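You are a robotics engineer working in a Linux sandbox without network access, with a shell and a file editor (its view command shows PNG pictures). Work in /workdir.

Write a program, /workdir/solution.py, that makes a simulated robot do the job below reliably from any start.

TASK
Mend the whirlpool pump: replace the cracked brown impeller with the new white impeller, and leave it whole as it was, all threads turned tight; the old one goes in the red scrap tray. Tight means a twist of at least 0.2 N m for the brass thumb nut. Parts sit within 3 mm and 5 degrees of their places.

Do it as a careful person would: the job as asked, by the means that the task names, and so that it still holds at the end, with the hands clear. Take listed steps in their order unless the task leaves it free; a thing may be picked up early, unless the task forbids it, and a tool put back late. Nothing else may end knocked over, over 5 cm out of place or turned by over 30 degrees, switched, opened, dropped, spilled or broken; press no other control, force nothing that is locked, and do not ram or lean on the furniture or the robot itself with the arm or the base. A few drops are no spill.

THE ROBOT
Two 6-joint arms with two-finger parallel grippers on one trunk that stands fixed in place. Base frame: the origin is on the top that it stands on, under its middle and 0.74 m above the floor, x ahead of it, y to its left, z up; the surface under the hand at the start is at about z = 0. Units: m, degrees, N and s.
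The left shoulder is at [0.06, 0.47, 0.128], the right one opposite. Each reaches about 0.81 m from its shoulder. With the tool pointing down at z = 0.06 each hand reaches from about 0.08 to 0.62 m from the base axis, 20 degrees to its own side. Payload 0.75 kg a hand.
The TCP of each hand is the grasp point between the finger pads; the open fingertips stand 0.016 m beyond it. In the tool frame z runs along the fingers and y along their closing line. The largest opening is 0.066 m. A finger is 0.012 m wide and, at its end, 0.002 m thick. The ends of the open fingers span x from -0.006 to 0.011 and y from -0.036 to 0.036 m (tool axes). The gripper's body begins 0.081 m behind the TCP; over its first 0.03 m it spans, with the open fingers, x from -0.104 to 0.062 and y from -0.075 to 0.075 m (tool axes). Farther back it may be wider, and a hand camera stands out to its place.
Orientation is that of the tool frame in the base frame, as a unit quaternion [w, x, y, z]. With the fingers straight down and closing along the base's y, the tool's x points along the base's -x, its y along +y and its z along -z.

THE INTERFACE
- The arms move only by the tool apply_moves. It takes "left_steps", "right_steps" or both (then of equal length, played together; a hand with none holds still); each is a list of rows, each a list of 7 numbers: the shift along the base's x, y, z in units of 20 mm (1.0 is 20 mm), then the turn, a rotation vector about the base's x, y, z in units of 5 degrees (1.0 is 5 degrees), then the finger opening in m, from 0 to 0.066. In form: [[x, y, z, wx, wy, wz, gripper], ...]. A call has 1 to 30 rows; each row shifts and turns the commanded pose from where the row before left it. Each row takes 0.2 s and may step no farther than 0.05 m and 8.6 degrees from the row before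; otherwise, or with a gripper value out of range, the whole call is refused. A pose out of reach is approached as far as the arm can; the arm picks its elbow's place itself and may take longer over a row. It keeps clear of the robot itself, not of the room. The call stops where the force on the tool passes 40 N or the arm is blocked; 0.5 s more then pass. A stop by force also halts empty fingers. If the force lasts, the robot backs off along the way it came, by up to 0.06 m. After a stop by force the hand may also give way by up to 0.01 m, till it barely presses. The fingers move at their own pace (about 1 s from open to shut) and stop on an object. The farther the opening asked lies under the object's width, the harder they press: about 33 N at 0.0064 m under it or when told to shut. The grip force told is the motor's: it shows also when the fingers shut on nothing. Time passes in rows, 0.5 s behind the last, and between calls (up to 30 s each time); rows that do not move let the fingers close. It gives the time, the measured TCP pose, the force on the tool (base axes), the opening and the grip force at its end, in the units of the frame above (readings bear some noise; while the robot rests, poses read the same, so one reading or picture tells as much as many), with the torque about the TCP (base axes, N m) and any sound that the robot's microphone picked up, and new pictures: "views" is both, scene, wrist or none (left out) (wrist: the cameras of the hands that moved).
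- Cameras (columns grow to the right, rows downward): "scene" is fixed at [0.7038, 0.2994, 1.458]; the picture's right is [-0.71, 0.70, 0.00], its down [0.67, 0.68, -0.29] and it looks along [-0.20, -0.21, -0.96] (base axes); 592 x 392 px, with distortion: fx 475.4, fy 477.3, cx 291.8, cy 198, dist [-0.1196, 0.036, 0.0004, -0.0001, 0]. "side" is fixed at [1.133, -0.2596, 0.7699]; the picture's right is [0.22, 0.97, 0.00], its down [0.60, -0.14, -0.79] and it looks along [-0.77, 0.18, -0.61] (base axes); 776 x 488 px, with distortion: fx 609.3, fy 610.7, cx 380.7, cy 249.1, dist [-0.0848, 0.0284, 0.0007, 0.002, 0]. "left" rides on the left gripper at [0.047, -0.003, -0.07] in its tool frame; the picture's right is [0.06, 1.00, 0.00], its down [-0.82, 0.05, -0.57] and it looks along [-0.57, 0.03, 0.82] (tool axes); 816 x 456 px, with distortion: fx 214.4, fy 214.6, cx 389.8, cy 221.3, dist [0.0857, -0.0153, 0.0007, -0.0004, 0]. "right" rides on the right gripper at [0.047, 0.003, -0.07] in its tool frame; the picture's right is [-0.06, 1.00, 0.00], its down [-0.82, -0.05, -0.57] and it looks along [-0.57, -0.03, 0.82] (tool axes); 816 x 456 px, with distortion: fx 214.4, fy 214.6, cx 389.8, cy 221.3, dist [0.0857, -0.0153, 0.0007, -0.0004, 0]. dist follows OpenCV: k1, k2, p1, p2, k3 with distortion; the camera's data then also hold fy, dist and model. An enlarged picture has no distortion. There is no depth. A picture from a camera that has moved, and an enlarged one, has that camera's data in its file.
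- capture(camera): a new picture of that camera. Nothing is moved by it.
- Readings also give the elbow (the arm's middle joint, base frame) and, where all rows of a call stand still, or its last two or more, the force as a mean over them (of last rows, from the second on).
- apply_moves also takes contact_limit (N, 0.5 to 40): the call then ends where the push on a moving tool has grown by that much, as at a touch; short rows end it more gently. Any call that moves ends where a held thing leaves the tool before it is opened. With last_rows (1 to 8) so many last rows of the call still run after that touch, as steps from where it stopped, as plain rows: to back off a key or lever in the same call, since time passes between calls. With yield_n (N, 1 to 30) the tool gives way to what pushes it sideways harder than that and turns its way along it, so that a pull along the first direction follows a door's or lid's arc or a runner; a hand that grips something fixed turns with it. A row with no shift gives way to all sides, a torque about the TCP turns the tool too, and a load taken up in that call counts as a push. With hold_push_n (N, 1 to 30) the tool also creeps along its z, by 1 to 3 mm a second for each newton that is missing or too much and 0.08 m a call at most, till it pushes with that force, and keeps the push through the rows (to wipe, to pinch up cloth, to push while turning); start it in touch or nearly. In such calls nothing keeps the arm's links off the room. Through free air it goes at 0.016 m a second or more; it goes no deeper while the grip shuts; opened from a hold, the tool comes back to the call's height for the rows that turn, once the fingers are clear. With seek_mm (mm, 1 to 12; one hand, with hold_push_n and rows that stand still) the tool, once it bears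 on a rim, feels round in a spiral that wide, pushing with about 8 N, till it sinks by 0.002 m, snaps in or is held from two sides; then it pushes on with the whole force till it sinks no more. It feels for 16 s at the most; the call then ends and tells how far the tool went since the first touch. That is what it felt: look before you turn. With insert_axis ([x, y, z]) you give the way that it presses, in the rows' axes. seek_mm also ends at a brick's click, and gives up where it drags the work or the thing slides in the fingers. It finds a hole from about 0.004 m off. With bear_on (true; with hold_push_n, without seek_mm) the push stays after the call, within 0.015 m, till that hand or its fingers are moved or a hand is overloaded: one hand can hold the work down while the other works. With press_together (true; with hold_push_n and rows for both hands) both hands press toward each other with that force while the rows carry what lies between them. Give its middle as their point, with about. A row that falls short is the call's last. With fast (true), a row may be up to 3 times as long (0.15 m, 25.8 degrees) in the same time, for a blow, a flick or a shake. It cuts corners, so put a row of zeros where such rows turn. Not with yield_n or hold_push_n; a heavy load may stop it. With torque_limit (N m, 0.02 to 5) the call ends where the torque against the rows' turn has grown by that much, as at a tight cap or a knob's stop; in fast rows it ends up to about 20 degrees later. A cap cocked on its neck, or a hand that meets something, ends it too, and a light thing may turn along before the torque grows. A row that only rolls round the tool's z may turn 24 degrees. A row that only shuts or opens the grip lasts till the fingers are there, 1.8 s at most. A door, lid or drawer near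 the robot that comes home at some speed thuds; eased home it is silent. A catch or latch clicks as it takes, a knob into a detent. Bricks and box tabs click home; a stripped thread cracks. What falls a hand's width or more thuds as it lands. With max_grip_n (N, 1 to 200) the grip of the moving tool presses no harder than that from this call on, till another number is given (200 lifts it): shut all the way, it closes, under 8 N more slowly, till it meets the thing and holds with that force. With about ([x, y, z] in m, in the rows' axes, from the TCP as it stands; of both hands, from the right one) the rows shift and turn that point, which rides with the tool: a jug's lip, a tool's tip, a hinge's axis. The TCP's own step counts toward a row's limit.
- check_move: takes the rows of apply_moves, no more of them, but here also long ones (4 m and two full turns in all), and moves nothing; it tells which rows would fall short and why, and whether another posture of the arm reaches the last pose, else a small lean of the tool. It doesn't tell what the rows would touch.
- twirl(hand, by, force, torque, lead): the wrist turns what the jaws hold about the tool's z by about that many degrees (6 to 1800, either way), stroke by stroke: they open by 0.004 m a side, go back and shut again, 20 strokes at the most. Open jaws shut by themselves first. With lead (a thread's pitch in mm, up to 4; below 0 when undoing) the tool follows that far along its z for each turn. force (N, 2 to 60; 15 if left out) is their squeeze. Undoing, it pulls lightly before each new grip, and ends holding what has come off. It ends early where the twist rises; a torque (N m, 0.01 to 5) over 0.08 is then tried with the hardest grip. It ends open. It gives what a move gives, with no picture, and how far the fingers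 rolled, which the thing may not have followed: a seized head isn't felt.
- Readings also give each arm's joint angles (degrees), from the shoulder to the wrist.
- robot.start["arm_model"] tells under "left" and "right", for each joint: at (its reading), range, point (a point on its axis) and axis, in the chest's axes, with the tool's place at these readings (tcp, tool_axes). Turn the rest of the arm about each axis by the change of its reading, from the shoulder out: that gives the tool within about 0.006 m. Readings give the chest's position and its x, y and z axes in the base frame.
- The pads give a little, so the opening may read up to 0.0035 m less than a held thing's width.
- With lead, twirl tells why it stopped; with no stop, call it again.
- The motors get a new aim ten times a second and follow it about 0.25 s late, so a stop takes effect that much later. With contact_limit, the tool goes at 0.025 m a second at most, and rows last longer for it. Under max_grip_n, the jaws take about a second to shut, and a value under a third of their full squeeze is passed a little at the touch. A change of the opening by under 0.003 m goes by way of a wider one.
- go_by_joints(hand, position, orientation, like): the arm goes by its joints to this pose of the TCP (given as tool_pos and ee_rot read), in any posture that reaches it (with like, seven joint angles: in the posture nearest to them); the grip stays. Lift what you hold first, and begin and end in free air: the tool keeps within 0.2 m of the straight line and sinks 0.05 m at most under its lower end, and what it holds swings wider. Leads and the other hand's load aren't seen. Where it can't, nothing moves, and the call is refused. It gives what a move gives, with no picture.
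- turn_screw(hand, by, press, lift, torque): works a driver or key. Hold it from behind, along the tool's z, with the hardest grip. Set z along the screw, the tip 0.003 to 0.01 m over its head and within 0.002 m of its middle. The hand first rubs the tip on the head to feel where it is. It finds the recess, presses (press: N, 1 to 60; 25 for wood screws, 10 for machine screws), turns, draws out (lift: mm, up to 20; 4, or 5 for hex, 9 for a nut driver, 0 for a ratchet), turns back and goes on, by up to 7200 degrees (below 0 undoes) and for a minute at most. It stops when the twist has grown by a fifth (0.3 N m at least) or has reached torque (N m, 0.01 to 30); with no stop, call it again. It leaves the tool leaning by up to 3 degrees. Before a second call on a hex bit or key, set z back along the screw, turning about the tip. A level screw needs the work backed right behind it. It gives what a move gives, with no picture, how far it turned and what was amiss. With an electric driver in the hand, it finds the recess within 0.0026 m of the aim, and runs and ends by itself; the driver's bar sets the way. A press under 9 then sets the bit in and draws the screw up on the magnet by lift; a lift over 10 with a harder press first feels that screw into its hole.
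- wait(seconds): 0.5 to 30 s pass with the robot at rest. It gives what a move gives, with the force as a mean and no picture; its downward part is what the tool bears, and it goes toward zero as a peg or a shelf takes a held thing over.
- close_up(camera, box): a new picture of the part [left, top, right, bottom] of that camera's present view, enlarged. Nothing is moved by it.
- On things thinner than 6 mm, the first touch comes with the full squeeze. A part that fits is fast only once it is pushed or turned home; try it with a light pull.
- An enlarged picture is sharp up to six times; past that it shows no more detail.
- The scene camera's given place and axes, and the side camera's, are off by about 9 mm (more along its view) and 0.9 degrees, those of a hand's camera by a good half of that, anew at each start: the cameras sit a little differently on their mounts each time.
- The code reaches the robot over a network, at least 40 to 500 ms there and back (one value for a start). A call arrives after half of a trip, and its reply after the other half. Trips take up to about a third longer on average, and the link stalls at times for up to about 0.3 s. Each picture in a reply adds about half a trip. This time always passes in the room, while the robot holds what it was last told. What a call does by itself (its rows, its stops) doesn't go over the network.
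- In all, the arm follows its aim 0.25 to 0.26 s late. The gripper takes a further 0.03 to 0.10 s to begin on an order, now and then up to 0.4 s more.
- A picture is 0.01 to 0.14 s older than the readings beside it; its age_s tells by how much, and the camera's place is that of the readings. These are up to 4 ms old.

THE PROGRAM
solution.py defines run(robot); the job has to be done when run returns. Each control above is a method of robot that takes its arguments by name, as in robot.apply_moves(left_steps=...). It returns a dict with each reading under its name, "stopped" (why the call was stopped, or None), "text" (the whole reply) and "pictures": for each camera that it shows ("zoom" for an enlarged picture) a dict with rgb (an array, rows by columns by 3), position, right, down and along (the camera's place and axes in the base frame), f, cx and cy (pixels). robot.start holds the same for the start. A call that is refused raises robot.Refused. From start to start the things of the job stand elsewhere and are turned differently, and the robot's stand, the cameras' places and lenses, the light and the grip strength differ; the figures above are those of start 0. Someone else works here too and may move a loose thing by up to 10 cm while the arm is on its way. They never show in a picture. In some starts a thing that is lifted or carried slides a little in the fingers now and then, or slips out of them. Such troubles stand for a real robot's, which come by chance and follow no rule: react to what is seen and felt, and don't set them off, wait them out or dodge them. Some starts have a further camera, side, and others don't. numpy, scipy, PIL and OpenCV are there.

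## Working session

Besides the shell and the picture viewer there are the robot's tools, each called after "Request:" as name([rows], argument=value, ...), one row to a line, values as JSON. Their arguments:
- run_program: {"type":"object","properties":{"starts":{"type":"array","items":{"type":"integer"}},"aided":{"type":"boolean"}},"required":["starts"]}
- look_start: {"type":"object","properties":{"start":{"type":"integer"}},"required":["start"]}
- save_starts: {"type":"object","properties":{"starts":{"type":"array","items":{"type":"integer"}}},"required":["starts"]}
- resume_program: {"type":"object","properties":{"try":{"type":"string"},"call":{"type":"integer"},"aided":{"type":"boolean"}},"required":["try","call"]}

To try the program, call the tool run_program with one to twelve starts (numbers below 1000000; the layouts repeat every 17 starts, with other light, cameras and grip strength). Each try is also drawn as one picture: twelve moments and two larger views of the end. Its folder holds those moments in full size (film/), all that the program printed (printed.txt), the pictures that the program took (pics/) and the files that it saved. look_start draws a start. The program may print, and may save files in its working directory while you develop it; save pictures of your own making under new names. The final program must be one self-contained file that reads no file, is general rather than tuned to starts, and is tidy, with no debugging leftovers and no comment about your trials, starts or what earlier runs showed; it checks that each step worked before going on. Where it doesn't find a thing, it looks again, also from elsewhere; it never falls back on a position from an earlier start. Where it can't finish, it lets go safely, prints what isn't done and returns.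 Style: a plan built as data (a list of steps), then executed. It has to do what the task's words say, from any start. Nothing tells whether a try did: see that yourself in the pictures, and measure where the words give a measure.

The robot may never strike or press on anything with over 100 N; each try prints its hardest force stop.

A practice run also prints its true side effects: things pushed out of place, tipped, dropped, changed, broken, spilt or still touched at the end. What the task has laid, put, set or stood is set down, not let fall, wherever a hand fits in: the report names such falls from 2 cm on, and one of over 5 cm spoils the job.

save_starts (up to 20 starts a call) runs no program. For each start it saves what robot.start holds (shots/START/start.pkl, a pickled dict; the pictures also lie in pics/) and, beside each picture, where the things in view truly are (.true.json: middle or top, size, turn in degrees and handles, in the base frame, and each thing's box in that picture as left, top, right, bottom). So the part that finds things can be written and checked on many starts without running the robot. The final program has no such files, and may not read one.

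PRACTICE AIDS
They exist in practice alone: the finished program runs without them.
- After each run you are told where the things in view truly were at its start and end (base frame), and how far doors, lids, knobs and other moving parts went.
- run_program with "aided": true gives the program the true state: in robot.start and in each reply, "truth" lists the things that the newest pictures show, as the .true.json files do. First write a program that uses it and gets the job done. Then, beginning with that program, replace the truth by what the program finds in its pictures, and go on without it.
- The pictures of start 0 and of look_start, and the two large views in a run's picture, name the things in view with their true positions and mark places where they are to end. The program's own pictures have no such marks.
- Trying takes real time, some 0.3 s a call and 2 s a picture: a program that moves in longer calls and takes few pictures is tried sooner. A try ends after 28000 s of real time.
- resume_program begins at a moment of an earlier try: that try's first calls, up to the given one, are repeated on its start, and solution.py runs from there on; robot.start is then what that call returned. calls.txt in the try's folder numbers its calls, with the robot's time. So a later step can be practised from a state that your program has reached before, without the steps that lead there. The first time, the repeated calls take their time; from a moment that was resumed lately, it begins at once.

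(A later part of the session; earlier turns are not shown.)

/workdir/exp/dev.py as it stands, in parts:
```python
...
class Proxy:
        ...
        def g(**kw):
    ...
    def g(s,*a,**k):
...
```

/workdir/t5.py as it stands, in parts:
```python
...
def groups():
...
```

```bash
cd /workdir; cat full.sh brief.sh mk.sh; grep -n "UNSCREW" runs/030_start159/log.txt; awk '$1>=60' runs/030_start159/log.txt | grep -v TRUTH | tail -75 | cut -c1-170
```

```text
#!/bin/bash
awk -v a=${2:-0} -v b=${3:-99999} '$1>=a && $1<=b' runs/$1/log.txt | grep -v "twist" | sed 's/  */ /g' | cut -c1-${4:-170}
#!/bin/bash
# brief.sh RUN from to : log without sends/twists
awk -v a=${2:-0} -v b=${3:-99999} '$1>=a && $1<=b' runs/$1/log.txt | grep -v "^ *[0-9]* *[0-9.]* *\(>\|twist\|TRUTH\|#\|pattern\)" | cut -c1-110
#!/bin/bash
cd /workdir; cat src/[a-h]_*.py "$@" > solution.py; python3 -m py_compile solution.py
24:   8   26.5 UNSCREW first nut
138:  97  200.0 UNSCREW second nut
250: 222  335.8 UNSCREW second nut
 195  308.3    >r 3 p[259.7 -326.6 366.3] y36 l8 lag[0.1 -3.0 -0.6] [ 0.4  0.7 -0.3] w53.7 g0 F[-5.1, -2.2, -9.4] T-0.08 
 197  310.1    >r 3 p[204.2 -269.0 366.2] y54 l5 lag[-2.7 -4.0 -0.8] [ 0.2  0.7 -0.1] w53.7 g0 F[-3.6, -5.3, -10.0] T0.05 
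 199  311.8    >r 3 p[135.8 -226.8 368.4] y72 l2 lag[-1.6 -1.8 1.4] [-0.1  0.8 -0.3] w53.7 g0 F[-2.9, -5.9, -10.6] T0.01 
 201  313.5    >r 3 p[83.5 -213.8 365.1] y84 l0 lag[-1.2 -2.7 -1.9] [ 0.1  0.6 -0.3] w53.7 g0 F[-0.7, -5.9, -5.7] T0.03 
 203  315.3    >r 3 p[91.7 -142.9 351.3] y84 l-1 lag[0.1 -3.9 0.3] [-0.8  0.7 -0.2] w53.7 g0 F[-0.5, -9.8, -8.3] T0.06 
 205  316.9    >r 3 p[99.1 -68.4 334.0] y84 l-0 lag[0.6 -1.4 -1.0] [-0.4  0.6 -0.3] w53.7 g0 F[-1.9, -13.6, -11.5] T0.02 
 207  318.2    >r 1 p[99.3 -67.5 334.4] y84 l-0 lag[0.8 -0.5 -0.6] [-0.3  0.5 -0.3] w53.7 g0 F[-2.2, -13.9, -11.2] T0.03 
 209  318.2    pattern dark 4 0.85 [105.3 -74.0 135.0] y0.0 ax(0.0,0.0)
 209  318.2    #30 pump2 0.77 [104.1 -75.3 140.8] y-1.5 ax(-0.3,0.4)
 211  318.2    #31 pump9 0.67 [104.0 -75.3 140.2] y114.9 ax(-0.9,1.3)
 211  318.2    #32 pump11 0.72 [104.0 -75.3 140.7] y115.0 ax(-0.4,0.4)
 211  318.2    twist [-3.9  1.2  0. ]
 211  318.2   SURVEY
 211  318.2    WITHDRAW
 212  327.1     >r 3 p[206.8 -127.3 327.7] y66 l3 lag[-0.7 4.4 -6.6] [-0.6  1.  -0.1] w53.7 g0 F[6.1, 12.6, 9.1] T0.01 
 214  329.4     >r 3 p[282.2 -221.1 331.2] y48 l6 lag[0.6 -0.1 -2.5] [-0.3  1.1  0.1] w53.7 g0 F[6.9, 8.6, 9.2] T0.00 
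 216  331.7     >r 3 p[317.8 -320.5 333.0] y30 l9 lag[0.6 -0.3 0.0] [0.2 0.9 0.3] w53.7 g0 F[7.6, 3.7, 7.8] T0.00 
 218  334.1     >r 3 p[317.1 -414.8 334.7] y12 l12 lag[1.0 0.3 2.4] [0.6 0.6 0.4] w53.7 g0 F[6.0, 1.6, 8.0] T0.01 
 220  335.8     >r 3 p[297.3 -473.0 335.3] y-0 l15 lag[-0.8 -3.1 3.5] [0.6 0.4 0. ] w53.7 g0 F[5.8, 0.4, 8.5] T-0.03 
 222  335.8    pattern dark 4 0.78 [102.6 -53.8 140.7] y0.0 ax(0.0,0.0)
 222  335.8    pattern red 3 1.00 [76.7 93.3 0.0] y125.0 ax(0.0,0.0)
 222  335.8    pattern paper 4 0.98 [374.4 -451.8 0.0] y126.8 ax(0.0,0.0)
 222  335.8 UNSCREW second nut
 222  335.8  SET_ROUND second nut 1
 222  335.8   = stance (left [0.0 0.0 7.0] y0.0 ax(0.0,-0.0) DOWN -160 160)
 223  342.8   >l 3 p[297.7 397.9 297.2] y-17 l-1 lag[1.8 -1.0 1.7] [0.3 0.2 0.1] w44.9 g0 F[8.9, -2.8, 7.0] T-0.06 
 225  344.5   >l 3 p[270.5 330.3 265.9] y-33 l-1 lag[0.1 -0.7 -0.2] [0.2 0.3 0.2] w44.9 g0 F[5.6, -4.2, 5.9] T-0.02 
 227  346.2   >l 3 p[225.8 273.7 237.7] y-50 l-0 lag[0.4 1.8 0.9] [0.1 0.1 0.1] w44.9 g0 F[4.3, -4.5, 4.9] T-0.01 
 229  347.8   >l 3 p[216.7 240.9 213.6] y-56 l-0 lag[-2.9 4.9 -2.4] [0.4 0.2 0.2] w44.9 g0 F[-3.8, 6.0, -4.3] T0.02 
 231  349.6   >l 3 p[256.2 182.4 180.0] y-56 l-1 lag[-2.7 4.0 -3.0] [0.4 0.3 0.2] w44.9 g0 F[-5.3, 8.0, -4.1] T0.03 
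 233  351.2   >l 3 p[296.7 124.1 147.4] y-56 l-1 lag[-1.5 3.4 -2.6] [0.4 0.3 0.2] w44.9 g0 F[-6.6, 9.4, -1.7] T-0.05 
 235  352.9   >l 3 p[335.8 67.6 112.4] y-56 l-0 lag[-1.7 4.5 -4.6] [0.4 0.2 0.2] w44.9 g0 F[-8.6, 11.4, -2.7] T-0.02 
 237  354.2   >l 1 p[336.1 67.0 112.5] y-56 l-0 lag[-1.4 3.9 -4.5] [0.2 0.1 0.2] w44.9 g0 F[-9.0, 12.9, -2.1] T-0.07 
 240  354.2   = calibrate 0.9151
 241  359.7   >l 3 p[336.8 65.6 178.3] y-56 l-1 lag[-0.7 2.5 -11.2] [0.9 0.5 0.2] w46.2 g0 F[-4.7, 6.7, -5.1] T0.02 
 243  361.3   >l 3 p[335.2 67.6 258.5] y-56 l-0 lag[-0.2 1.6 -3.5] [0.2 0.  0.2] w46.2 g0 F[-11.3, 16.0, -9.5] T0.01 
 245  363.0   >l 3 p[316.6 54.4 258.0] y-71 l-0 lag[-1.0 -0.0 -4.0] [0.1 0.1 0.4] w46.2 g0 F[1.9, -4.3, 5.9] T-0.04 
 247  364.9   >l 3 p[289.4 40.1 257.8] y-95 l-0 lag[0.2 0.1 -4.2] [0.4 0.6 0.5] w46.2 g0 F[-1.3, 2.4, 0.0] T-0.03 
 249  366.6   >l 3 p[261.3 26.4 251.6] y-119 l-0 lag[1.9 -2.4 -10.4] [1.  1.1 0.5] w46.2 g0 F[3.2, -5.8, 0.6] T0.07 
 251  368.5   >l 3 p[231.4 16.4 248.7] y-142 l0 lag[2.2 -3.3 -13.3] [1.6 1.5 0.4] w46.2 g0 F[9.9, -22.6, 8.0] T0.04 
 253  370.1   >l 3 p[200.2 8.9 248.9] y-166 l1 lag[1.7 -3.7 -13.1] [1.7 1.4 0.3] w46.2 g0 F[6.7, -23.6, 10.2] T0.02 
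 255  371.8   >l 3 p[167.8 3.2 249.0] y-190 l2 lag[0.1 -4.4 -13.0] [2.3 1.2 0.2] w46.2 g0 F[4.6, -21.1, 7.3] T-0.02 
 257  373.5   >l 3 p[137.0 2.1 249.9] y-214 l2 lag[0.1 -2.6 -12.1] [2.6 1.1 0.4] w46.2 g0 F[2.7, -17.8, 4.6] T0.07 
 259  375.3   >l 3 p[107.5 1.2 250.5] y-237 l3 lag[1.4 -2.6 -11.5] [2.7 0.6 0.3] w46.2 g0 F[2.4, -24.8, 8.9] T0.02 
 261  377.0   >l 3 p[96.4 1.3 234.8] y-245 l3 lag[0.6 -2.6 -12.3] [2.7 0.6 0.6] w46.2 g0 F[2.5, -22.7, 8.5] T0.02 
 263  378.4   >l 2 p[96.2 1.3 219.6] y-245 l3 lag[0.4 -2.6 -12.5] [2.7 0.6 0.6] w46.2 g0 F[1.9, -21.5, 7.0] T0.03 
 265  378.4   #33 pump11 0.64 [101.2 -78.0 138.4] y108.7 ax(-1.2,1.5)
 265  378.4   #34 nut 0.90 [103.4 1.0 142.7] y88.7 ax(-1.3,2.1)
 265  378.4   twist [-1.1  1.6  0. ]
 265  378.4   = see_pump [73.9 -27.3 6.3] y-20.0 ax(0.6,-0.1)
 266  382.7   >l 3 p[105.5 3.0 220.6] y-246 l-0 lag[-0.7 -0.8 -7.4] [2.  0.2 0.2] w46.2 g0 F[1.1, -13.9, 4.5] T0.01 
 268  384.5   >l 3 p[103.4 3.8 212.8] y-246 l1 lag[1.6 1.5 1.4] [1.  0.3 0.1] w46.2 g0 F[0.4, -0.6, 5.8] T-0.06 
 270  385.8   >l 1 p[102.0 3.2 210.5] y-246 l1 lag[0.7 1.0 0.9] [ 0.9  0.1 -0. ] w46.2 g0 F[1.3, -2.4, 5.4] T-0.03 
 272  387.6   >l 3 p[105.5 2.8 222.4] y-246 l-1 lag[-0.3 -0.4 -5.1] [2. 0. 0.] w46.2 g0 F[0.7, -11.0, 5.3] T-0.02 
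 274  389.4   >l 3 p[102.4 2.9 212.6] y-245 l0 lag[1.0 1.2 1.7] [1.1 0.1 0.2] w46.2 g0 F[-0.2, -2.6, 4.6] T0.02 
 276  390.7   >l 1 p[102.3 2.6 209.3] y-245 l0 lag[1.4 1.0 0.3] [1.  0.1 0.2] w46.2 g0 F[-0.5, -3.3, 5.8] T-0.07 
 279  390.7   #35 nut 0.84 [102.0 3.1 144.0] y88.7 ax(0.0,0.2)
 280  393.1   >l 2 p[101.0 3.1 190.3] y-246 l1 lag[0.1 1.5 -1.8] [1.5 0.4 0.1] w46.2 g0 F[0.0, -5.1, 5.2] T0.02 
 282  394.5   >l 1 p[101.4 2.6 182.2] y-246 l1 lag[0.5 1.0 -0.6] [1.3 0.4 0.1] w46.2 g0 F[0.2, -4.1, 4.6] T-0.03 
 285  394.5   #36 nut 0.87 [102.3 2.9 144.6] y88.7 ax(0.2,-0.1)
 286  397.5  >l 3 p[102.0 3.3 181.1] y-223 l1 lag[1.1 1.7 -1.7] [ 1.4  0.5 -0.6] w25.4 g33 F[0.4, -1.9, 4.5] T-0.05 
 288  399.2  >l 3 p[101.8 2.4 181.2] y-155 l0 lag[0.9 0.8 -1.6] [ 0.8  0.6 -0.5] w25.4 g33 F[1.4, -6.1, 8.0] T-0.02 
 290  401.0  >l 3 p[102.5 1.6 181.2] y-86 l0 lag[1.6 0.0 -1.6] [ 0.1  0.1 -0.1] w25.3 g33 F[1.4, -12.1, 10.5] T-0.02 
 292  402.8  >l 3 p[103.6 2.6 181.2] y-17 l1 lag[2.7 1.0 -1.6] [ 0.2 -0.8  0. ] w25.2 g33 F[-0.3, 4.9, -0.3] T-0.02 
 294  404.4  >l 3 p[102.9 3.6 181.2] y51 l1 lag[2.0 2.0 -1.6] [ 1.1 -0.6 -0.2] w25.1 g33 F[-1.8, 13.0, 0.0] T-0.04 
 296  405.8  >l 1 p[102.5 3.8 181.2] y74 l1 lag[1.6 2.2 -1.6] [ 1.3 -0.4 -0.2] w25.1 g33 F[1.1, 7.0, 0.1] T-0.04 
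 298  407.6  >l 3 p[100.7 3.8 179.4] y52 l1 lag[-0.2 2.2 -3.4] [ 1.6 -0.2  0.8] w38.0 g0 F[0.3, 6.8, 0.1] T-0.03 
 300  409.3  >l 3 p[102.0 1.8 176.5] y-16 l1 lag[1.1 0.2 -6.3] [ 1.1 -0.6  0.6] w38.0 g0 F[0.7, -10.2, 4.3] T0.02 
 302  411.0  >l 3 p[99.8 1.7 172.5] y-85 l-0 lag[-1.1 0.1 -10.3] [0.9 0.1 0.4] w38.0 g0 F[0.5, -6.4, -1.3] T-0.03 
 304  412.8  >l 3 p[98.7 3.7 174.0] y-154 l0 lag[-2.2 2.1 -8.8] [1.6 0.7 0.4] w38.0 g0 F[-1.0, 6.8, -4.0] T0.01 
 306  414.5  >l 3 p[99.6 3.2 178.5] y-222 l1 lag[-1.3 1.6 -4.3] [1.6 0.7 0.5] w38.0 g0 F[-1.2, 15.0, -5.8] T0.04 
 308  416.1  >l 1 p[100.2 4.7 178.8] y-245 l1 lag[-0.7 3.1 -4.0] [1.9 0.6 0.3] w38.0 g0 F[-0.7, 13.5, -3.7] T0.03 
 311  416.1  #37 nut 0.85 [101.7 3.3 144.7] y88.7 ax(0.4,-0.1)
 312  418.7  >l 1 p[100.4 3.2 180.6] y-246 l1 lag[-1.8 2.8 -3.6] [1.9 0.6 0.1] w38.0 g0 F[-2.0, 15.4, -5.9] T0.02 
 313  418.7  = recentre 0.008402
```

```bash
cd /workdir; ./full.sh 030_start159 97 175 150 | grep -v TRUTH | head -70; grep TRUTH runs/030_start159/log.txt | head -12 | cut -c1-260
```

```text
 97 200.0 #23 nut 0.86 [-2.3 -271.8 3.2] y119.6 ax(-1.1,-0.2)
 97 200.0 UNSCREW second nut
 97 200.0 SET_ROUND second nut 1
 97 200.0 = stance (right [0.0 0.0 7.0] y0.0 ax(0.0,0.0) DOWN -160 105)
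 99 212.7 >r 37 p[119.6 -9.1 221.5] y-78 l2 lag[-1.9 2.5 -8.9] [-2.5 -0.5 -0.2] w45.5 g0 F[3.6, 20.4, 7.0] T-0.04 
 100 212.7 #24 pump11 0.79 [174.3 -75.9 141.4] y144.8 ax(-0.4,-0.4)
 100 212.7 #25 nut 0.86 [129.9 -12.2 146.9] y124.8 ax(-0.5,-0.3)
 100 212.7 = see_pump [73.0 -26.5 5.3] y-20.0 ax(0.1,-0.0)
 101 216.7 >r 7 p[126.9 -10.9 212.5] y-77 l1 lag[-3.0 -0.6 3.5] [-0.8 -0.7 -0.3] w45.5 g0 F[0.1, 0.9, 6.0] T-0.02 
 102 219.1 >r 7 p[129.0 -13.4 212.6] y-77 l0 lag[-3.1 -1.5 2.3] [-0.8 -0.6 -0.1] w45.5 g0 F[0.4, 1.7, 5.0] T-0.02 
 104 219.1 #26 nut 0.86 [129.1 -13.3 147.5] y124.8 ax(-0.6,0.3)
 105 221.0 >r 2 p[129.4 -12.7 194.6] y-77 l0 lag[-2.7 -0.8 1.2] [-0.9 -0.5 -0.1] w45.5 g0 F[0.2, 2.1, 4.7] T-0.01 
 106 222.1 >r 2 p[129.2 -13.5 182.5] y-78 l0 lag[-2.9 -1.6 -0.8] [-1.2 -0.5 -0.2] w45.5 g0 F[0.5, 5.3, 5.0] T-0.00 
 108 222.1 #27 nut 0.86 [128.6 -12.7 147.3] y124.8 ax(-0.3,0.4)
 108 222.1 LOOSEN
 109 224.5 >r 3 p[130.8 -13.8 182.2] y-56 l0 lag[-1.3 -1.9 -1.1] [-1.2 -0.9 -0.3] w37.9 g0 F[1.4, 6.3, 4.7] T0.02 
 111 226.2 >r 3 p[129.6 -12.4 177.9] y8 l-0 lag[-2.5 -0.5 -5.4] [-0.7 -0.2 -0.6] w37.9 g0 F[1.5, 11.2, 4.3] T0.03 
 113 227.9 >r 3 p[129.6 -13.4 177.2] y72 l-0 lag[-2.5 -1.5 -6.1] [-0.8 0.7 -0.3] w37.9 g0 F[-0.5, -0.9, -2.8] T0.04 
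 115 230.0 >r 3 p[128.7 -13.3 177.3] y78 l-0 lag[-3.4 -1.4 -6.0] [-0.7 1. -0.4] w25.0 g33 F[-1.8, -1.2, 0.4] T-0.04 
 117 231.7 >r 3 p[129.1 -13.3 177.4] y-264 l0 lag[-3.0 -1.4 -5.9] [-0.7 1.1 -0.4] w25.0 g33 F[-3.3, -9.0, -4.8] T-0.05 
 119 233.6 >r 3 p[129.6 -14.0 178.0] y75 l-0 lag[-2.5 -2.1 -5.3] [-0.8 0.9 0.5] w37.9 g0 F[0.2, 3.8, -0.6] T-0.00 
 121 235.4 >r 3 p[131.7 -13.2 176.2] y10 l-1 lag[-0.4 -1.3 -7.1] [-0.7 -0.2 -0.1] w37.9 g0 F[3.7, 15.4, 2.9] T0.02 
 123 237.2 >r 3 p[131.8 -15.8 177.0] y-56 l0 lag[-0.3 -3.9 -6.3] [-1.5 -0.5 0.1] w37.9 g0 F[-1.7, -6.9, -4.3] T-0.00 
 125 238.5 >r 1 p[131.3 -16.0 180.1] y-77 l1 lag[-0.8 -4.1 -3.2] [-1.6 -0.7 0.3] w37.9 g0 F[-2.1, -14.7, -5.1] T-0.06 
 127 240.9 >r 3 p[130.4 -15.0 180.9] y-56 l1 lag[-1.7 -3.1 -2.4] [-1.6 -0.6 -0.4] w25.4 g34 F[-0.5, 2.6, 5.9] T-0.02 
 129 242.6 >r 3 p[131.9 -12.0 180.9] y10 l-0 lag[-0.2 -0.1 -2.4] [-0.5 -0.5 -0.7] w25.4 g33 F[2.8, 11.9, 4.3] T-0.05 
 131 244.4 >r 3 p[129.6 -10.0 181.2] y77 l1 lag[-2.5 1.9 -2.1] [ 0.2 0.6 -0.5] w25.3 g33 F[2.0, 13.7, 3.3] T-0.04 
 133 246.1 >r 3 p[127.3 -10.8 181.8] y-217 l2 lag[-4.8 1.1 -1.5] [-0.5 1.3 -0.3] w25.3 g33 F[-2.0, -5.6, 0.3] T-0.02 
 135 247.7 >r 2 p[126.7 -12.4 181.4] y-173 l2 lag[-5.4 -0.5 -1.9] [-1.2 1. -0.1] w25.2 g33 F[-3.0, -8.5, 0.1] T-0.03 
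 137 249.8 >r 3 p[130.1 -14.6 181.6] y-194 l1 lag[-2.0 -2.7 -1.7] [-1.7 1. 0.4] w38.0 g0 F[0.2, 0.2, 0.9] T0.03 
 139 251.6 >r 3 p[130.5 -13.1 175.6] y-261 l-0 lag[-1.6 -1.2 -7.7] [-1.1 1. 0.3] w38.0 g0 F[1.4, 7.4, -0.1] T-0.01 
 141 253.2 >r 3 p[132.2 -12.0 173.5] y33 l-1 lag[0.1 -0.1 -9.8] [-0.8 0.3 0. ] w38.0 g0 F[3.3, 15.8, 1.5] T-0.02 
 143 254.9 >r 3 p[131.9 -14.8 173.8] y-33 l0 lag[-0.2 -2.9 -9.5] [-1.7 -0.6 0. ] w38.0 g0 F[-0.1, -2.9, -4.2] T0.01 
 145 256.4 >r 2 p[131.5 -16.2 176.4] y-77 l1 lag[-0.6 -4.3 -6.9] [-2.1 -0.4 0.3] w38.0 g0 F[-1.8, -11.3, -8.1] T0.03 
 147 258.5 >r 3 p[125.6 -15.2 176.4] y-55 l1 lag[-6.5 -3.3 -6.9] [-2.2 -0.6 0.1] w23.7 g33 F[-2.0, -5.8, -0.9] T-0.02 
 149 260.3 >r 3 p[126.4 -13.4 176.7] y11 l-1 lag[-5.7 -1.5 -6.6] [-1.1 -0.1 -0.2] w23.7 g33 F[2.1, 14.6, 6.3] T-0.06 
 151 262.1 >r 3 p[125.1 -11.9 176.6] y77 l0 lag[-7.0 0.0 -6.7] [-0.5 0.6 0.1] w23.3 g34 F[-1.9, 1.2, 0.4] T-0.01 
 153 263.8 >r 3 p[122.0 -12.8 177.1] y-216 l1 lag[-10.1 -0.9 -6.2] [-1.3 1.3 0.3] w23.3 g33 F[-4.4, -10.3, -6.3] T-0.02 
 155 265.2 >r 2 p[121.8 -14.2 177.0] y-172 l2 lag[-10.3 -2.3 -6.3] [-2.2 1.4 0.2] w23.2 g33 F[-5.5, -15.7, -6.4] T0.03 
 157 267.1 >r 3 p[130.4 -14.2 178.6] y-194 l1 lag[-1.7 -2.3 -4.7] [-1.8 0.9 0.4] w38.4 g0 F[0.8, 7.5, 3.4] T-0.00 
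 159 268.9 >r 3 p[129.8 -12.6 175.9] y-260 l-0 lag[-2.3 -0.7 -7.4] [-1.3 1.1 0.5] w38.4 g0 F[2.4, 14.7, 3.1] T0.01 
 161 270.7 >r 3 p[138.0 -8.6 174.9] y34 l0 lag[5.9 3.3 -8.4] [ 0.4 -0.3 0.6] w37.2 g0 F[7.7, 22.7, -0.1] T0.18 
 163 272.6 >r 3 p[146.0 -13.0 177.5] y-29 l0 lag[13.9 -1.1 -5.8] [-0.2 -1.4 4.1] w37.7 g0 F[7.7, 6.0, -0.4] T0.97 
 165 274.1 >r 2 p[127.7 -14.2 178.3] y-76 l1 lag[-4.4 -2.3 -5.0] [-1.6 -0.2 1.2] w38.6 g0 F[-2.6, -17.6, -11.4] T0.14 
 168 274.1 #28 nut 0.37 [123.0 -19.7 154.0] y124.8 ax(0.3,1.9)
 169 274.1 #29 pump11 0.36 [143.1 -97.5 129.7] y150.6 ax(0.5,0.5)
 169 274.1 !!TROUBLE the pump is not where it was
 169 274.1 RECOVER
 170 279.0 >r 1 p[135.7 -15.2 178.2] y-77 l1 lag[3.6 -3.3 -5.1] [-1.9 -0.3 0.3] w53.4 g0 F[-1.3, -15.7, -10.8] T0.27 
 172 280.7 >r 3 p[130.2 -15.4 186.5] y-77 l3 lag[-1.9 -3.5 -23.8] [-4.1 -0.5 0.4] w53.5 g0 F[-3.2, -22.9, -29.8] T0.19 
 174 282.2 >r 2 p[132.6 -13.2 219.8] y-78 l1 lag[0.5 -1.3 -8.5] [-2.3 -0.6 -0.1] w53.7 g0 F[-0.9, -5.9, -5.6] T0.00 
 175 282.2 FIND_PUMP
 175 282.2 SURVEY
 175 282.2 WITHDRAW
   2    4.7  TRUTH moto 177 -76 81 y140 t0 | cove 178 -76 167 y140 t0 | impe 424 -154 16 y90 t0 | nut 127 -136 160 y140 t0 | nut 251 -104 160 y140 t0 | nut 139 -9 160 y140 t0 | impe 177 -76 155 y140 t0 | leaf 397 -422 133 y129 t0
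   4   15.0  TRUTH tray 85 121 15 y130 t0
  22   61.3   TRUTH tray 523 -248 7 y132 t0
  29   78.4  TRUTH moto 175 -78 81 y141 t0 | cove 175 -77 167 y141 t0 | nut 126 -139 161 y127 t0 | nut 248 -103 160 y141 t0 | nut 134 -11 160 y141 t0 | impe 175 -78 155 y141 t0
  34   89.1  TRUTH nut 126 -139 162 y90 t0
  39  100.0  TRUTH impe 424 -154 16 y90 t0 | nut 126 -139 163 y53 t0
  44  110.5  TRUTH nut 126 -139 164 y17 t0
  49  121.2  TRUTH nut 126 -139 165 y-19 t0
  54  132.1  TRUTH nut 126 -139 165 y-55 t0
  59  143.2  TRUTH nut 126 -138 166 y-94 t0 | leaf 397 -422 133 y129 t0
  64  153.9  TRUTH nut 126 -139 166 y-132 t0 | tray 85 121 15 y130 t0 | tray 523 -248 7 y132 t0
  70  167.3  TRUTH moto 175 -78 81 y141 t0 | cove 175 -77 167 y141 t0
```

```bash
cd /workdir; grep -n "TROUBLE" runs/029_start*/log.txt runs/027_start1[45][37]/log.txt | cut -c1-160; ./full.sh 029_start158 655 765 165 | grep -v "^[0-9 .]*#" | tail -95
```

```text
runs/029_start158/log.txt:1050: 763 1249.1  !!TROUBLE the second nut does not screw down
runs/029_start158/log.txt:1277: 951 1576.0  !!TROUBLE the third nut slipped out of the fingers
runs/029_start159/log.txt:164: 118  261.9  !!TROUBLE the pump is not where it was
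runs/029_start163/log.txt:265: 192  429.6  !!TROUBLE the fingers have no nut between them
runs/027_start143/log.txt:409: 299  666.8  !!TROUBLE the fingers did not close on the brown impeller
runs/027_start143/log.txt:928: 661 1320.3   !!TROUBLE the third nut is not where it should be
 696 1170.2 >l 3 p[356.6 140.9 183.6] y-248 l1 lag[-0.8 2.0 -0.4] [ 1.6 0.4 -0.6] w38.0 g0 F[-2.4, 2.0, -2.0] T-0.02 
 696 1170.2 = run_home True
 697 1170.2 TRUTH nut 314 21 160 y78 t0 | nut 359 141 160 y-161 t0 | tray 516 -177 7 y135 t0
 699 1172.2 >l 1 p[356.5 140.7 183.6] y-248 l1 lag[-0.9 1.2 0.6] [ 1.6 0.4 -0.1] w38.0 g0 F[-1.0, 0.6, 0.1] T-0.01 
 699 1172.2 = recentre 0.007093
 699 1172.2 DRAW_TIGHT
 700 1174.8 >l 9 p[356.0 140.5 177.1] y-38 l-1 lag[-1.4 1.0 -5.9] [0.7 1.2 0.1] w38.0 g0 F[3.4, -4.1, -2.8] T0.03 
 701 1176.0 >l 2 p[357.0 141.8 177.3] y-38 l-1 lag[-0.4 2.3 -5.7] [0.5 1.3 0.1] w25.8 g32 F[5.7, -6.9, 1.2] T0.02 
 702 1177.0 >l 2 p[357.0 141.8 177.3] y-38 l-1 lag[-0.4 2.3 -5.7] [0.6 1.2 1.9] w25.8 g33 F[3.8, -3.7, 0.0] T0.23 
 703 1178.0 >l 2 p[357.0 141.8 177.3] y-40 l-1 lag[-0.4 2.3 -5.7] [0.7 1.3 1.7] w25.7 g33 F[1.5, -1.2, -0.6] T0.20 
 704 1178.9 >l 2 p[356.9 141.8 177.4] y-43 l-1 lag[-0.5 2.3 -5.6] [0.5 1.3 1. ] w25.7 g33 F[3.4, -1.7, -0.1] T0.18 
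 705 1179.9 >l 2 p[356.9 141.8 177.4] y-45 l-1 lag[-0.5 2.3 -5.6] [0.6 1.3 1.3] w25.4 g33 F[3.0, -3.3, 0.3] T0.15 
 706 1180.9 >l 2 p[356.9 141.9 177.4] y-47 l-1 lag[-0.5 2.4 -5.6] [0.6 1.3 0.7] w25.1 g34 F[2.5, -4.1, 0.0] T0.08 
 707 1183.5 >l 9 p[356.6 142.4 180.8] y-248 l1 lag[-0.8 2.9 -2.2] [ 1.7 0.4 -0.3] w38.4 g0 F[-5.0, 6.0, -4.8] T-0.00 
 707 1183.5 = draw_tight False
 707 1183.5 RUN_HOME
 708 1184.8 >l 2 p[356.3 142.1 182.3] y-248 l1 lag[-1.1 2.6 -0.7] [ 1.7 0.5 -0.1] w26.0 g33 F[-8.7, 8.9, -1.2] T-0.01 
 709 1185.8 >l 2 p[356.5 142.1 182.3] y-268 l1 lag[-0.9 2.6 -0.7] [1.8 0.6 2.9] w25.0 g33 F[1.2, -1.2, 1.6] T0.40 
 710 1187.2 >l 3 p[357.0 141.7 182.1] y-248 l1 lag[-0.4 2.2 -0.9] [ 1.6 0.4 -0.2] w38.0 g0 F[-2.0, 2.3, -2.1] T0.01 
 710 1187.2 = run_home True
 711 1187.2 TRUTH nut 314 22 160 y78 t0 | nut 359 141 160 y-162 t0 | leaf 403 -331 133 y136 t0
 713 1189.1 >l 1 p[356.9 141.7 182.2] y-248 l1 lag[-0.1 2.1 -0.0] [ 1.6 0.4 -0.1] w38.0 g0 F[-3.9, 4.3, -2.4] T-0.06 
 713 1189.1 = recentre 0.006325
 713 1189.1 DRAW_TIGHT
 714 1191.6 >l 9 p[356.3 139.9 176.5] y-38 l-1 lag[-0.7 0.3 -5.7] [0.6 0.9 0.1] w38.0 g0 F[7.2, -9.1, 0.3] T0.01 
 715 1192.9 >l 2 p[357.1 141.8 176.5] y-38 l-1 lag[0.1 2.2 -5.7] [0.5 1.2 0.1] w25.9 g33 F[1.4, -1.2, -1.5] T0.01 
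 716 1193.9 >l 2 p[357.1 141.8 176.5] y-38 l-1 lag[0.1 2.2 -5.7] [0.6 1.2 2. ] w25.9 g33 F[3.3, -3.6, -0.2] T0.26 
 717 1194.9 >l 2 p[357.1 141.8 176.5] y-40 l-1 lag[0.1 2.2 -5.7] [0.5 1.2 1.7] w25.8 g33 F[2.2, -2.0, -0.5] T0.21 
 718 1195.8 >l 2 p[357.0 141.8 176.6] y-42 l-1 lag[0.0 2.2 -5.6] [0.6 1.2 1.4] w25.6 g33 F[-1.6, 0.9, 0.0] T0.17 
 719 1196.8 >l 2 p[357.0 141.9 176.6] y-45 l-1 lag[0.0 2.3 -5.6] [0.5 1.3 0.6] w25.4 g33 F[2.0, -1.5, 0.3] T0.04 
 720 1199.4 >l 9 p[356.2 142.7 180.6] y-248 l1 lag[-0.8 3.1 -1.6] [ 1.7 0.5 -0.3] w38.6 g0 F[-6.8, 7.2, -4.3] T-0.00 
 720 1199.4 = draw_tight False
 720 1199.4 RUN_HOME
 721 1200.6 >l 2 p[356.4 142.7 180.7] y-248 l1 lag[-0.6 3.1 -1.5] [ 1.7 0.5 -0. ] w26.3 g33 F[-0.6, 1.4, 0.0] T0.01 
 722 1201.6 >l 2 p[356.6 141.6 180.7] y-268 l1 lag[-0.4 2.0 -1.5] [1.6 0.5 2.5] w25.1 g33 F[3.9, -5.6, 2.4] T0.31 
 723 1202.9 >l 3 p[356.1 142.1 180.7] y-248 l1 lag[-0.9 2.5 -1.5] [ 1.5 0.6 -0.1] w37.8 g0 F[-2.7, 4.1, -2.5] T0.07 
 723 1202.9 = run_home True
 724 1202.9 TRUTH nut 204 177 19 y106 t0 | nut 359 141 160 y-163 t0 | tray 49 231 15 y141 t0
 726 1204.7 >l 1 p[356.1 142.0 180.9] y-248 l1 lag[-1.1 2.4 -1.4] [1.5 0.5 0.1] w37.8 g0 F[-2.7, 2.2, -1.6] T-0.02 
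 726 1204.7 = recentre 0.006537
 726 1204.7 DRAW_TIGHT
 727 1207.0 >l 9 p[356.4 140.0 177.9] y-38 l-0 lag[-0.8 0.4 -4.4] [0.4 0.8 0.2] w37.8 g0 F[5.0, -5.1, -0.3] T0.03 
 728 1208.2 >l 2 p[357.5 141.4 177.8] y-38 l-1 lag[0.3 1.8 -4.5] [0.4 1. 0.2] w26.1 g33 F[5.9, -6.2, 0.0] T0.00 
 729 1209.2 >l 2 p[357.4 141.4 177.8] y-38 l-1 lag[0.2 1.8 -4.5] [0.4 1.1 2.1] w26.1 g33 F[0.0, -0.5, 0.3] T0.31 
 730 1210.3 >l 2 p[357.1 141.6 177.8] y-40 l-1 lag[-0.1 2.0 -4.5] [0.5 1.1 1.8] w26.1 g33 F[-0.9, 0.8, 0.1] T0.29 
 731 1211.3 >l 2 p[357.0 141.6 177.8] y-42 l-1 lag[-0.2 2.0 -4.5] [0.5 1.3 1.6] w25.8 g33 F[3.4, -3.6, 0.3] T0.22 
 732 1212.2 >l 2 p[357.0 141.6 177.9] y-45 l-1 lag[-0.2 2.0 -4.4] [0.5 1.2 1.1] w25.6 g33 F[4.1, -4.1, 0.4] T0.17 
 733 1214.8 >l 9 p[355.9 142.3 180.4] y-248 l1 lag[-1.3 2.7 -1.9] [ 1.5 0.5 -0.6] w37.7 g0 F[-6.9, 6.4, -5.6] T0.03 
 733 1214.8 = draw_tight False
 733 1214.8 RUN_HOME
 734 1216.0 >l 2 p[356.3 142.9 181.3] y-248 l1 lag[-0.9 3.3 -1.0] [1.6 0.6 0.1] w26.0 g34 F[-8.0, 8.7, -0.5] T-0.03 
 735 1217.0 >l 2 p[356.6 142.1 181.2] y-268 l1 lag[-0.6 2.5 -1.1] [1.5 0.4 2.5] w25.0 g33 F[1.7, -1.8, 0.8] T0.32 
 736 1218.3 >l 3 p[356.6 142.1 181.2] y-248 l1 lag[-0.6 2.5 -1.1] [ 1.4 0.2 -0.3] w38.1 g0 F[0.4, 0.1, 0.4] T0.03 
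 736 1218.3 = run_home True
 737 1218.3 TRUTH moto 378 65 81 y124 t0 | cove 379 66 167 y124 t0 | nut 359 141 160 y-164 t0
 739 1220.0 >l 1 p[356.6 142.1 181.2] y-248 l1 lag[-0.5 2.5 -1.0] [ 1.4 0.3 -0.2] w38.1 g0 F[-0.2, 0.7, -0.3] T-0.06 
 739 1220.0 = recentre 0.00658
 739 1220.0 DRAW_TIGHT
 740 1222.4 >l 9 p[355.6 140.2 176.9] y-38 l-0 lag[-1.5 0.6 -5.3] [0.4 0.8 0.2] w38.1 g0 F[5.1, -6.6, 0.2] T0.03 
 741 1223.6 >l 2 p[357.2 141.9 176.8] y-38 l-1 lag[0.1 2.3 -5.4] [0.4 1.1 0.2] w25.9 g33 F[3.7, -2.8, 0.2] T-0.03 
 742 1224.6 >l 2 p[357.1 142.0 176.8] y-38 l-1 lag[-0.0 2.4 -5.4] [0.5 1.2 1.9] w25.9 g33 F[-5.9, 6.4, -5.8] T0.22 
 743 1225.5 >l 2 p[357.0 142.0 176.9] y-40 l-1 lag[-0.1 2.4 -5.3] [0.4 1.2 1.7] w25.9 g33 F[1.9, -2.5, 0.5] T0.25 
 744 1226.5 >l 2 p[356.9 142.1 176.9] y-42 l-1 lag[-0.2 2.5 -5.3] [0.5 1.3 1.6] w25.8 g32 F[1.7, -2.2, 0.5] T0.20 
 745 1227.5 >l 2 p[356.7 142.4 177.0] y-45 l-1 lag[-0.4 2.8 -5.2] [0.5 1.3 0.9] w25.5 g33 F[3.0, -2.0, 0.1] T0.09 
 746 1228.4 >l 2 p[356.4 142.6 177.3] y-47 l-1 lag[-0.7 3.0 -4.9] [0.6 1.3 0.9] w25.3 g33 F[2.6, -2.3, -0.2] T0.13 
 747 1231.0 >l 9 p[355.8 142.3 181.0] y-248 l1 lag[-1.3 2.7 -1.2] [ 1.7 0.4 -0.2] w38.3 g0 F[-7.3, 7.3, -4.4] T0.02 
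 747 1231.0 = draw_tight False
 747 1231.0 RUN_HOME
 748 1232.2 >l 2 p[356.3 142.6 180.9] y-248 l1 lag[-0.8 3.0 -1.3] [ 1.7 0.2 -0. ] w26.2 g34 F[0.0, 1.6, 0.3] T0.04 
 749 1233.2 >l 2 p[356.6 142.9 180.9] y-269 l1 lag[-0.5 3.3 -1.3] [1.7 0.5 2.1] w25.2 g33 F[-1.9, 2.5, 1.1] T0.27 
 750 1234.5 >l 3 p[356.2 142.2 181.0] y-248 l1 lag[-0.9 2.6 -1.2] [ 1.5 0.3 -0.2] w37.9 g0 F[-2.6, 2.9, -2.7] T0.03 
 750 1234.5 = run_home True
 751 1234.5 TRUTH impe 378 65 155 y-56 t0
 753 1236.4 >l 1 p[356.1 142.1 181.1] y-248 l1 lag[-1.2 2.7 -1.0] [1.5 0.3 0. ] w37.9 g0 F[-4.7, 5.4, -3.2] T-0.01 
 753 1236.4 = recentre 0.006448
 753 1236.4 DRAW_TIGHT
 754 1238.8 >l 9 p[356.1 139.9 179.2] y-37 l-0 lag[-1.2 0.5 -2.9] [0.2 0.9 0.4] w37.9 g0 F[6.0, -6.4, 3.0] T-0.00 
 755 1240.1 >l 2 p[357.7 141.4 179.0] y-37 l-0 lag[0.4 2.0 -3.1] [0.4 0.7 0.5] w26.1 g33 F[7.8, -8.3, 2.2] T0.03 
 756 1241.1 >l 2 p[357.7 141.5 179.1] y-38 l-0 lag[0.4 2.1 -3.0] [0.2 0.9 2. ] w26.1 g32 F[4.1, -4.5, 0.3] T0.27 
 757 1242.1 >l 2 p[357.7 141.5 179.1] y-40 l-0 lag[0.4 2.1 -3.0] [0.2 1. 2.1] w26.1 g33 F[3.0, -3.6, -0.3] T0.30 
 758 1243.0 >l 2 p[357.6 141.5 179.1] y-42 l-0 lag[0.3 2.1 -3.0] [0.2 1. 2. ] w26.0 g33 F[0.9, -0.6, -0.2] T0.23 
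 759 1244.0 >l 2 p[357.4 141.6 179.2] y-44 l-0 lag[0.1 2.2 -2.9] [0.3 1. 1.6] w25.7 g34 F[0.9, -0.6, -0.8] T0.19 
 760 1246.6 >l 9 p[356.0 142.6 181.8] y-248 l1 lag[-1.3 3.2 -0.3] [ 1.6 0.4 -0.4] w37.6 g0 F[-5.8, 6.7, -4.7] T-0.03 
 760 1246.6 = draw_tight False
 761 1247.6 >l 1 p[355.9 142.6 182.1] y-248 l1 lag[-1.4 3.2 0.0] [ 1.6 0.4 -0. ] w45.7 g0 F[-6.9, 9.0, -5.0] T-0.02 
 762 1249.1 >l 5 p[357.2 141.5 230.4] y-248 l1 lag[-0.1 2.1 0.3] [1.4 0.3 0. ] w45.7 g0 F[-9.3, 10.5, -6.0] T-0.03 
 763 1249.1 TRUTH nut 359 141 160 y-165 t0
 763 1249.1 = see_pump [73.2 -26.5 5.8] y-20.0 ax(0.3,-0.2)
 763 1249.1 !!TROUBLE the second nut does not screw down
 763 1249.1 RECOVER
 764 1252.4 >l 1 p[357.3 141.3 230.7] y-248 l1 lag[-0.0 1.9 0.6] [1.3 0.2 0. ] w60.7 g0 F[-7.2, 8.4, -4.0] T-0.02 
 765 1254.1 >l 5 p[357.6 141.5 275.8] y-248 l1 lag[0.3 2.1 0.7] [ 1.4 0.2 -0.2] w60.7 g0 F[-9.4, 11.0, -8.4] T0.03 
 765 1254.1 UNSCREW second nut
 765 1254.1 SET_ROUND second nut 1
 765 1254.1 = stance (left [0.0 0.0 7.0] y0.0 ax(0.0,-0.0) DOWN -105 160)
```

```bash
cd /workdir; cat > t40.py <<'E'
import re,glob,sys
for f in sorted(glob.glob('runs/0[2-9]*/log.txt')):
    if len(sys.argv)>1 and f<'runs/'+sys.argv[1]: continue
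    L=open(f).read().split('\n');nut=None
    for i,l in enumerate(L):
        m=re.search(r'#\d+ nut \S+ \[(\S+) (\S+) (\S+)\]',l)
        if m: nut=[float(x) for x in m.groups()]
        if 'DRAW_TIGHT' in l:
            rows=[]
            for k in L[i+1:]:
                if '= draw_tight' in k: res=k.split()[-1];break
                m=re.search(r'>\w \d+ p\[(\S+) (\S+) (\S+)\] y(\S+) l(\S+) .* w(\S+) g(\S+) .* T(\S+)',k)
                if m and float(m.group(7))>10: rows.append([float(x) for x in m.groups()])
                if 'TROUBLE' in k: res='T';break
            if rows:
                r=rows[0]
                print(f[5:-8],l.split()[0],f"dz {r[2]-7-nut[2]:.1f} dxy {r[0]-nut[0]:.1f} {r[1]-nut[1]:.1f} l{r[4]:.0f} g{r[6]:.0f}",res,' '.join(f'{x[7]:.2f}' for x in rows),'w',rows[0][5],rows[-1][5])
E
python3 t40.py 024
```

```text
027_start143 508 dz 28.5 dxy 0.3 -1.2 l-2 g33 False 0.02 0.15 0.15 0.17 0.21 0.21 0.17 0.06 0.11 w 26.1 25.1
027_start143 525 dz 27.5 dxy 0.3 -1.3 l-2 g33 True 0.05 0.31 0.40 0.45 w 25.9 25.9
027_start143 630 dz 28.7 dxy 0.9 -1.0 l-1 g33 False -0.00 0.26 0.25 0.24 0.20 0.13 w 26.0 25.6
027_start143 644 dz 28.5 dxy 0.4 0.1 l-1 g33 True 0.04 0.30 0.41 w 25.9 25.9
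027_start143 776 dz 17.7 dxy 0.9 1.4 l5 g33 True 0.02 0.31 0.44 w 23.4 23.4
027_start157 507 dz 29.5 dxy -0.6 -1.4 l-0 g33 True 0.04 0.34 0.42 w 24.9 24.9
027_start157 639 dz 26.4 dxy 0.1 -1.3 l-0 g33 True 0.04 0.37 0.46 w 25.1 25.1
027_start157 729 dz 29.9 dxy 1.5 -2.7 l-1 g33 True 0.03 0.27 0.26 0.26 0.31 0.34 0.40 0.45 w 26.0 26.0
029_start158 550 dz 22.9 dxy 1.1 -1.8 l-2 g33 False -0.05 0.19 0.18 0.12 -0.04 w 25.8 25.4
029_start158 563 dz 23.3 dxy 1.0 -1.5 l-2 g33 False 0.05 0.24 0.16 0.10 w 25.8 25.6
029_start158 575 dz 20.4 dxy 0.6 -0.9 l-2 g33 True 0.00 0.29 0.48 w 23.8 23.8
029_start158 686 dz 25.8 dxy 1.6 -1.1 l-1 g33 False 0.04 0.25 0.21 0.15 0.07 w 25.7 25.2
029_start158 699 dz 25.9 dxy 0.6 -0.4 l-1 g32 False 0.02 0.23 0.20 0.18 0.15 0.08 w 25.8 25.1
029_start158 713 dz 25.8 dxy 0.9 -0.4 l-1 g33 False 0.01 0.26 0.21 0.17 0.04 w 25.9 25.4
029_start158 726 dz 26.9 dxy 1.3 -0.9 l-1 g33 False 0.00 0.31 0.29 0.22 0.17 w 26.1 25.6
029_start158 739 dz 25.9 dxy 0.9 -0.5 l-1 g33 False -0.03 0.22 0.25 0.20 0.09 0.13 w 25.9 25.3
029_start158 753 dz 28.2 dxy 1.4 -0.9 l-0 g33 False 0.03 0.27 0.30 0.23 0.19 w 26.1 25.7
029_start158 894 dz 30.2 dxy 0.7 0.3 l-1 g33 True 0.01 0.20 0.23 0.24 0.28 0.28 0.33 0.36 0.32 0.31 0.33 0.30 0.26 w 26.1 26.1
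029_start158 1094 dz 30.1 dxy -2.4 1.6 l19 g33 False 0.05 0.08 0.08 0.03 w 26.3 26.2
029_start158 1121 dz 30.2 dxy -1.8 1.7 l19 g33 False -0.10 0.06 0.12 0.13 w 25.9 25.1
029_start158 1133 dz 32.4 dxy -2.1 2.4 l19 g33 False 0.03 0.22 0.28 0.29 0.32 0.30 0.29 0.31 0.24 0.24 w 26.3 26.3
029_start158 1152 dz 30.0 dxy -2.4 2.4 l19 g33 True 0.02 0.28 0.33 0.40 0.51 w 25.3 25.3
029_start159 555 dz 28.0 dxy -0.4 1.5 l4 g33 False 0.01 0.25 0.24 0.22 0.24 0.23 0.17 0.04 w 25.8 25.2
029_start159 571 dz 29.3 dxy -0.5 2.1 l4 g33 True 0.04 0.35 0.35 0.40 w 26.0 26.0
029_start159 690 dz 28.1 dxy 0.1 3.0 l-0 g33 False 0.02 0.23 0.19 0.15 0.13 w 26.1 25.7
029_start159 703 dz 21.1 dxy 0.3 1.5 l-1 g32 True -0.02 0.30 0.42 w 24.0 24.0
029_start159 834 dz 30.6 dxy 1.1 2.7 l1 g33 True -0.00 0.23 0.26 0.25 0.26 0.28 0.32 0.39 w 25.1 25.1
029_start163 556 dz 25.7 dxy 0.6 -1.0 l-1 g33 True 0.02 0.19 0.19 0.20 0.24 0.26 0.31 0.33 0.37 0.37 0.39 w 25.2 25.2
029_start163 669 dz 29.6 dxy 1.7 -2.0 l-0 g33 False 0.00 0.23 0.14 0.08 w 25.7 25.8
029_start163 681 dz 27.5 dxy 2.2 -1.2 l-0 g33 False 0.01 0.23 0.19 0.14 0.10 w 26.1 25.5
029_start163 694 dz 26.8 dxy 1.3 -0.9 l-0 g33 False -0.01 0.26 0.24 0.14 0.11 w 25.9 25.8
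029_start163 707 dz 26.6 dxy 1.1 -1.0 l-1 g32 False -0.01 0.25 0.21 0.19 0.16 w 26.1 25.7
029_start163 720 dz 26.3 dxy 1.4 -1.5 l-1 g33 False 0.02 0.27 0.22 0.24 0.16 0.18 w 26.1 25.4
029_start163 734 dz 25.2 dxy 2.4 -1.9 l-0 g34 False -0.00 0.26 0.27 0.18 0.20 w 26.3 25.8
029_start163 747 dz 25.6 dxy 1.4 -1.7 l-1 g33 False 0.04 0.27 0.28 0.21 0.20 w 25.9 25.5
029_start163 760 dz 26.9 dxy 1.8 -1.1 l-0 g33 True 0.04 0.30 0.29 0.31 0.18 0.17 w 26.2 25.9
029_start163 938 dz 32.9 dxy -0.9 1.1 l11 g32 False 0.05 0.24 0.16 0.17 w 26.4 26.2
029_start163 950 dz 38.1 dxy -0.4 1.5 l11 g33 True 0.10 0.40 0.42 0.42 0.36 0.33 0.31 w 26.1 26.2
029_start171 707 dz 21.6 dxy 0.3 -2.2 l-0 g33 True 0.01 0.27 0.31 0.33 0.36 0.35 0.46 w 24.1 24.1
029_start171 817 dz 26.0 dxy 2.2 -2.9 l-0 g33 True 0.00 0.16 0.22 0.23 0.30 0.27 0.33 0.34 0.42 w 26.1 26.1
029_start171 953 dz 19.1 dxy 0.1 -0.4 l8 g33 True 0.02 0.28 0.40 0.37 0.48 w 23.4 23.4
```

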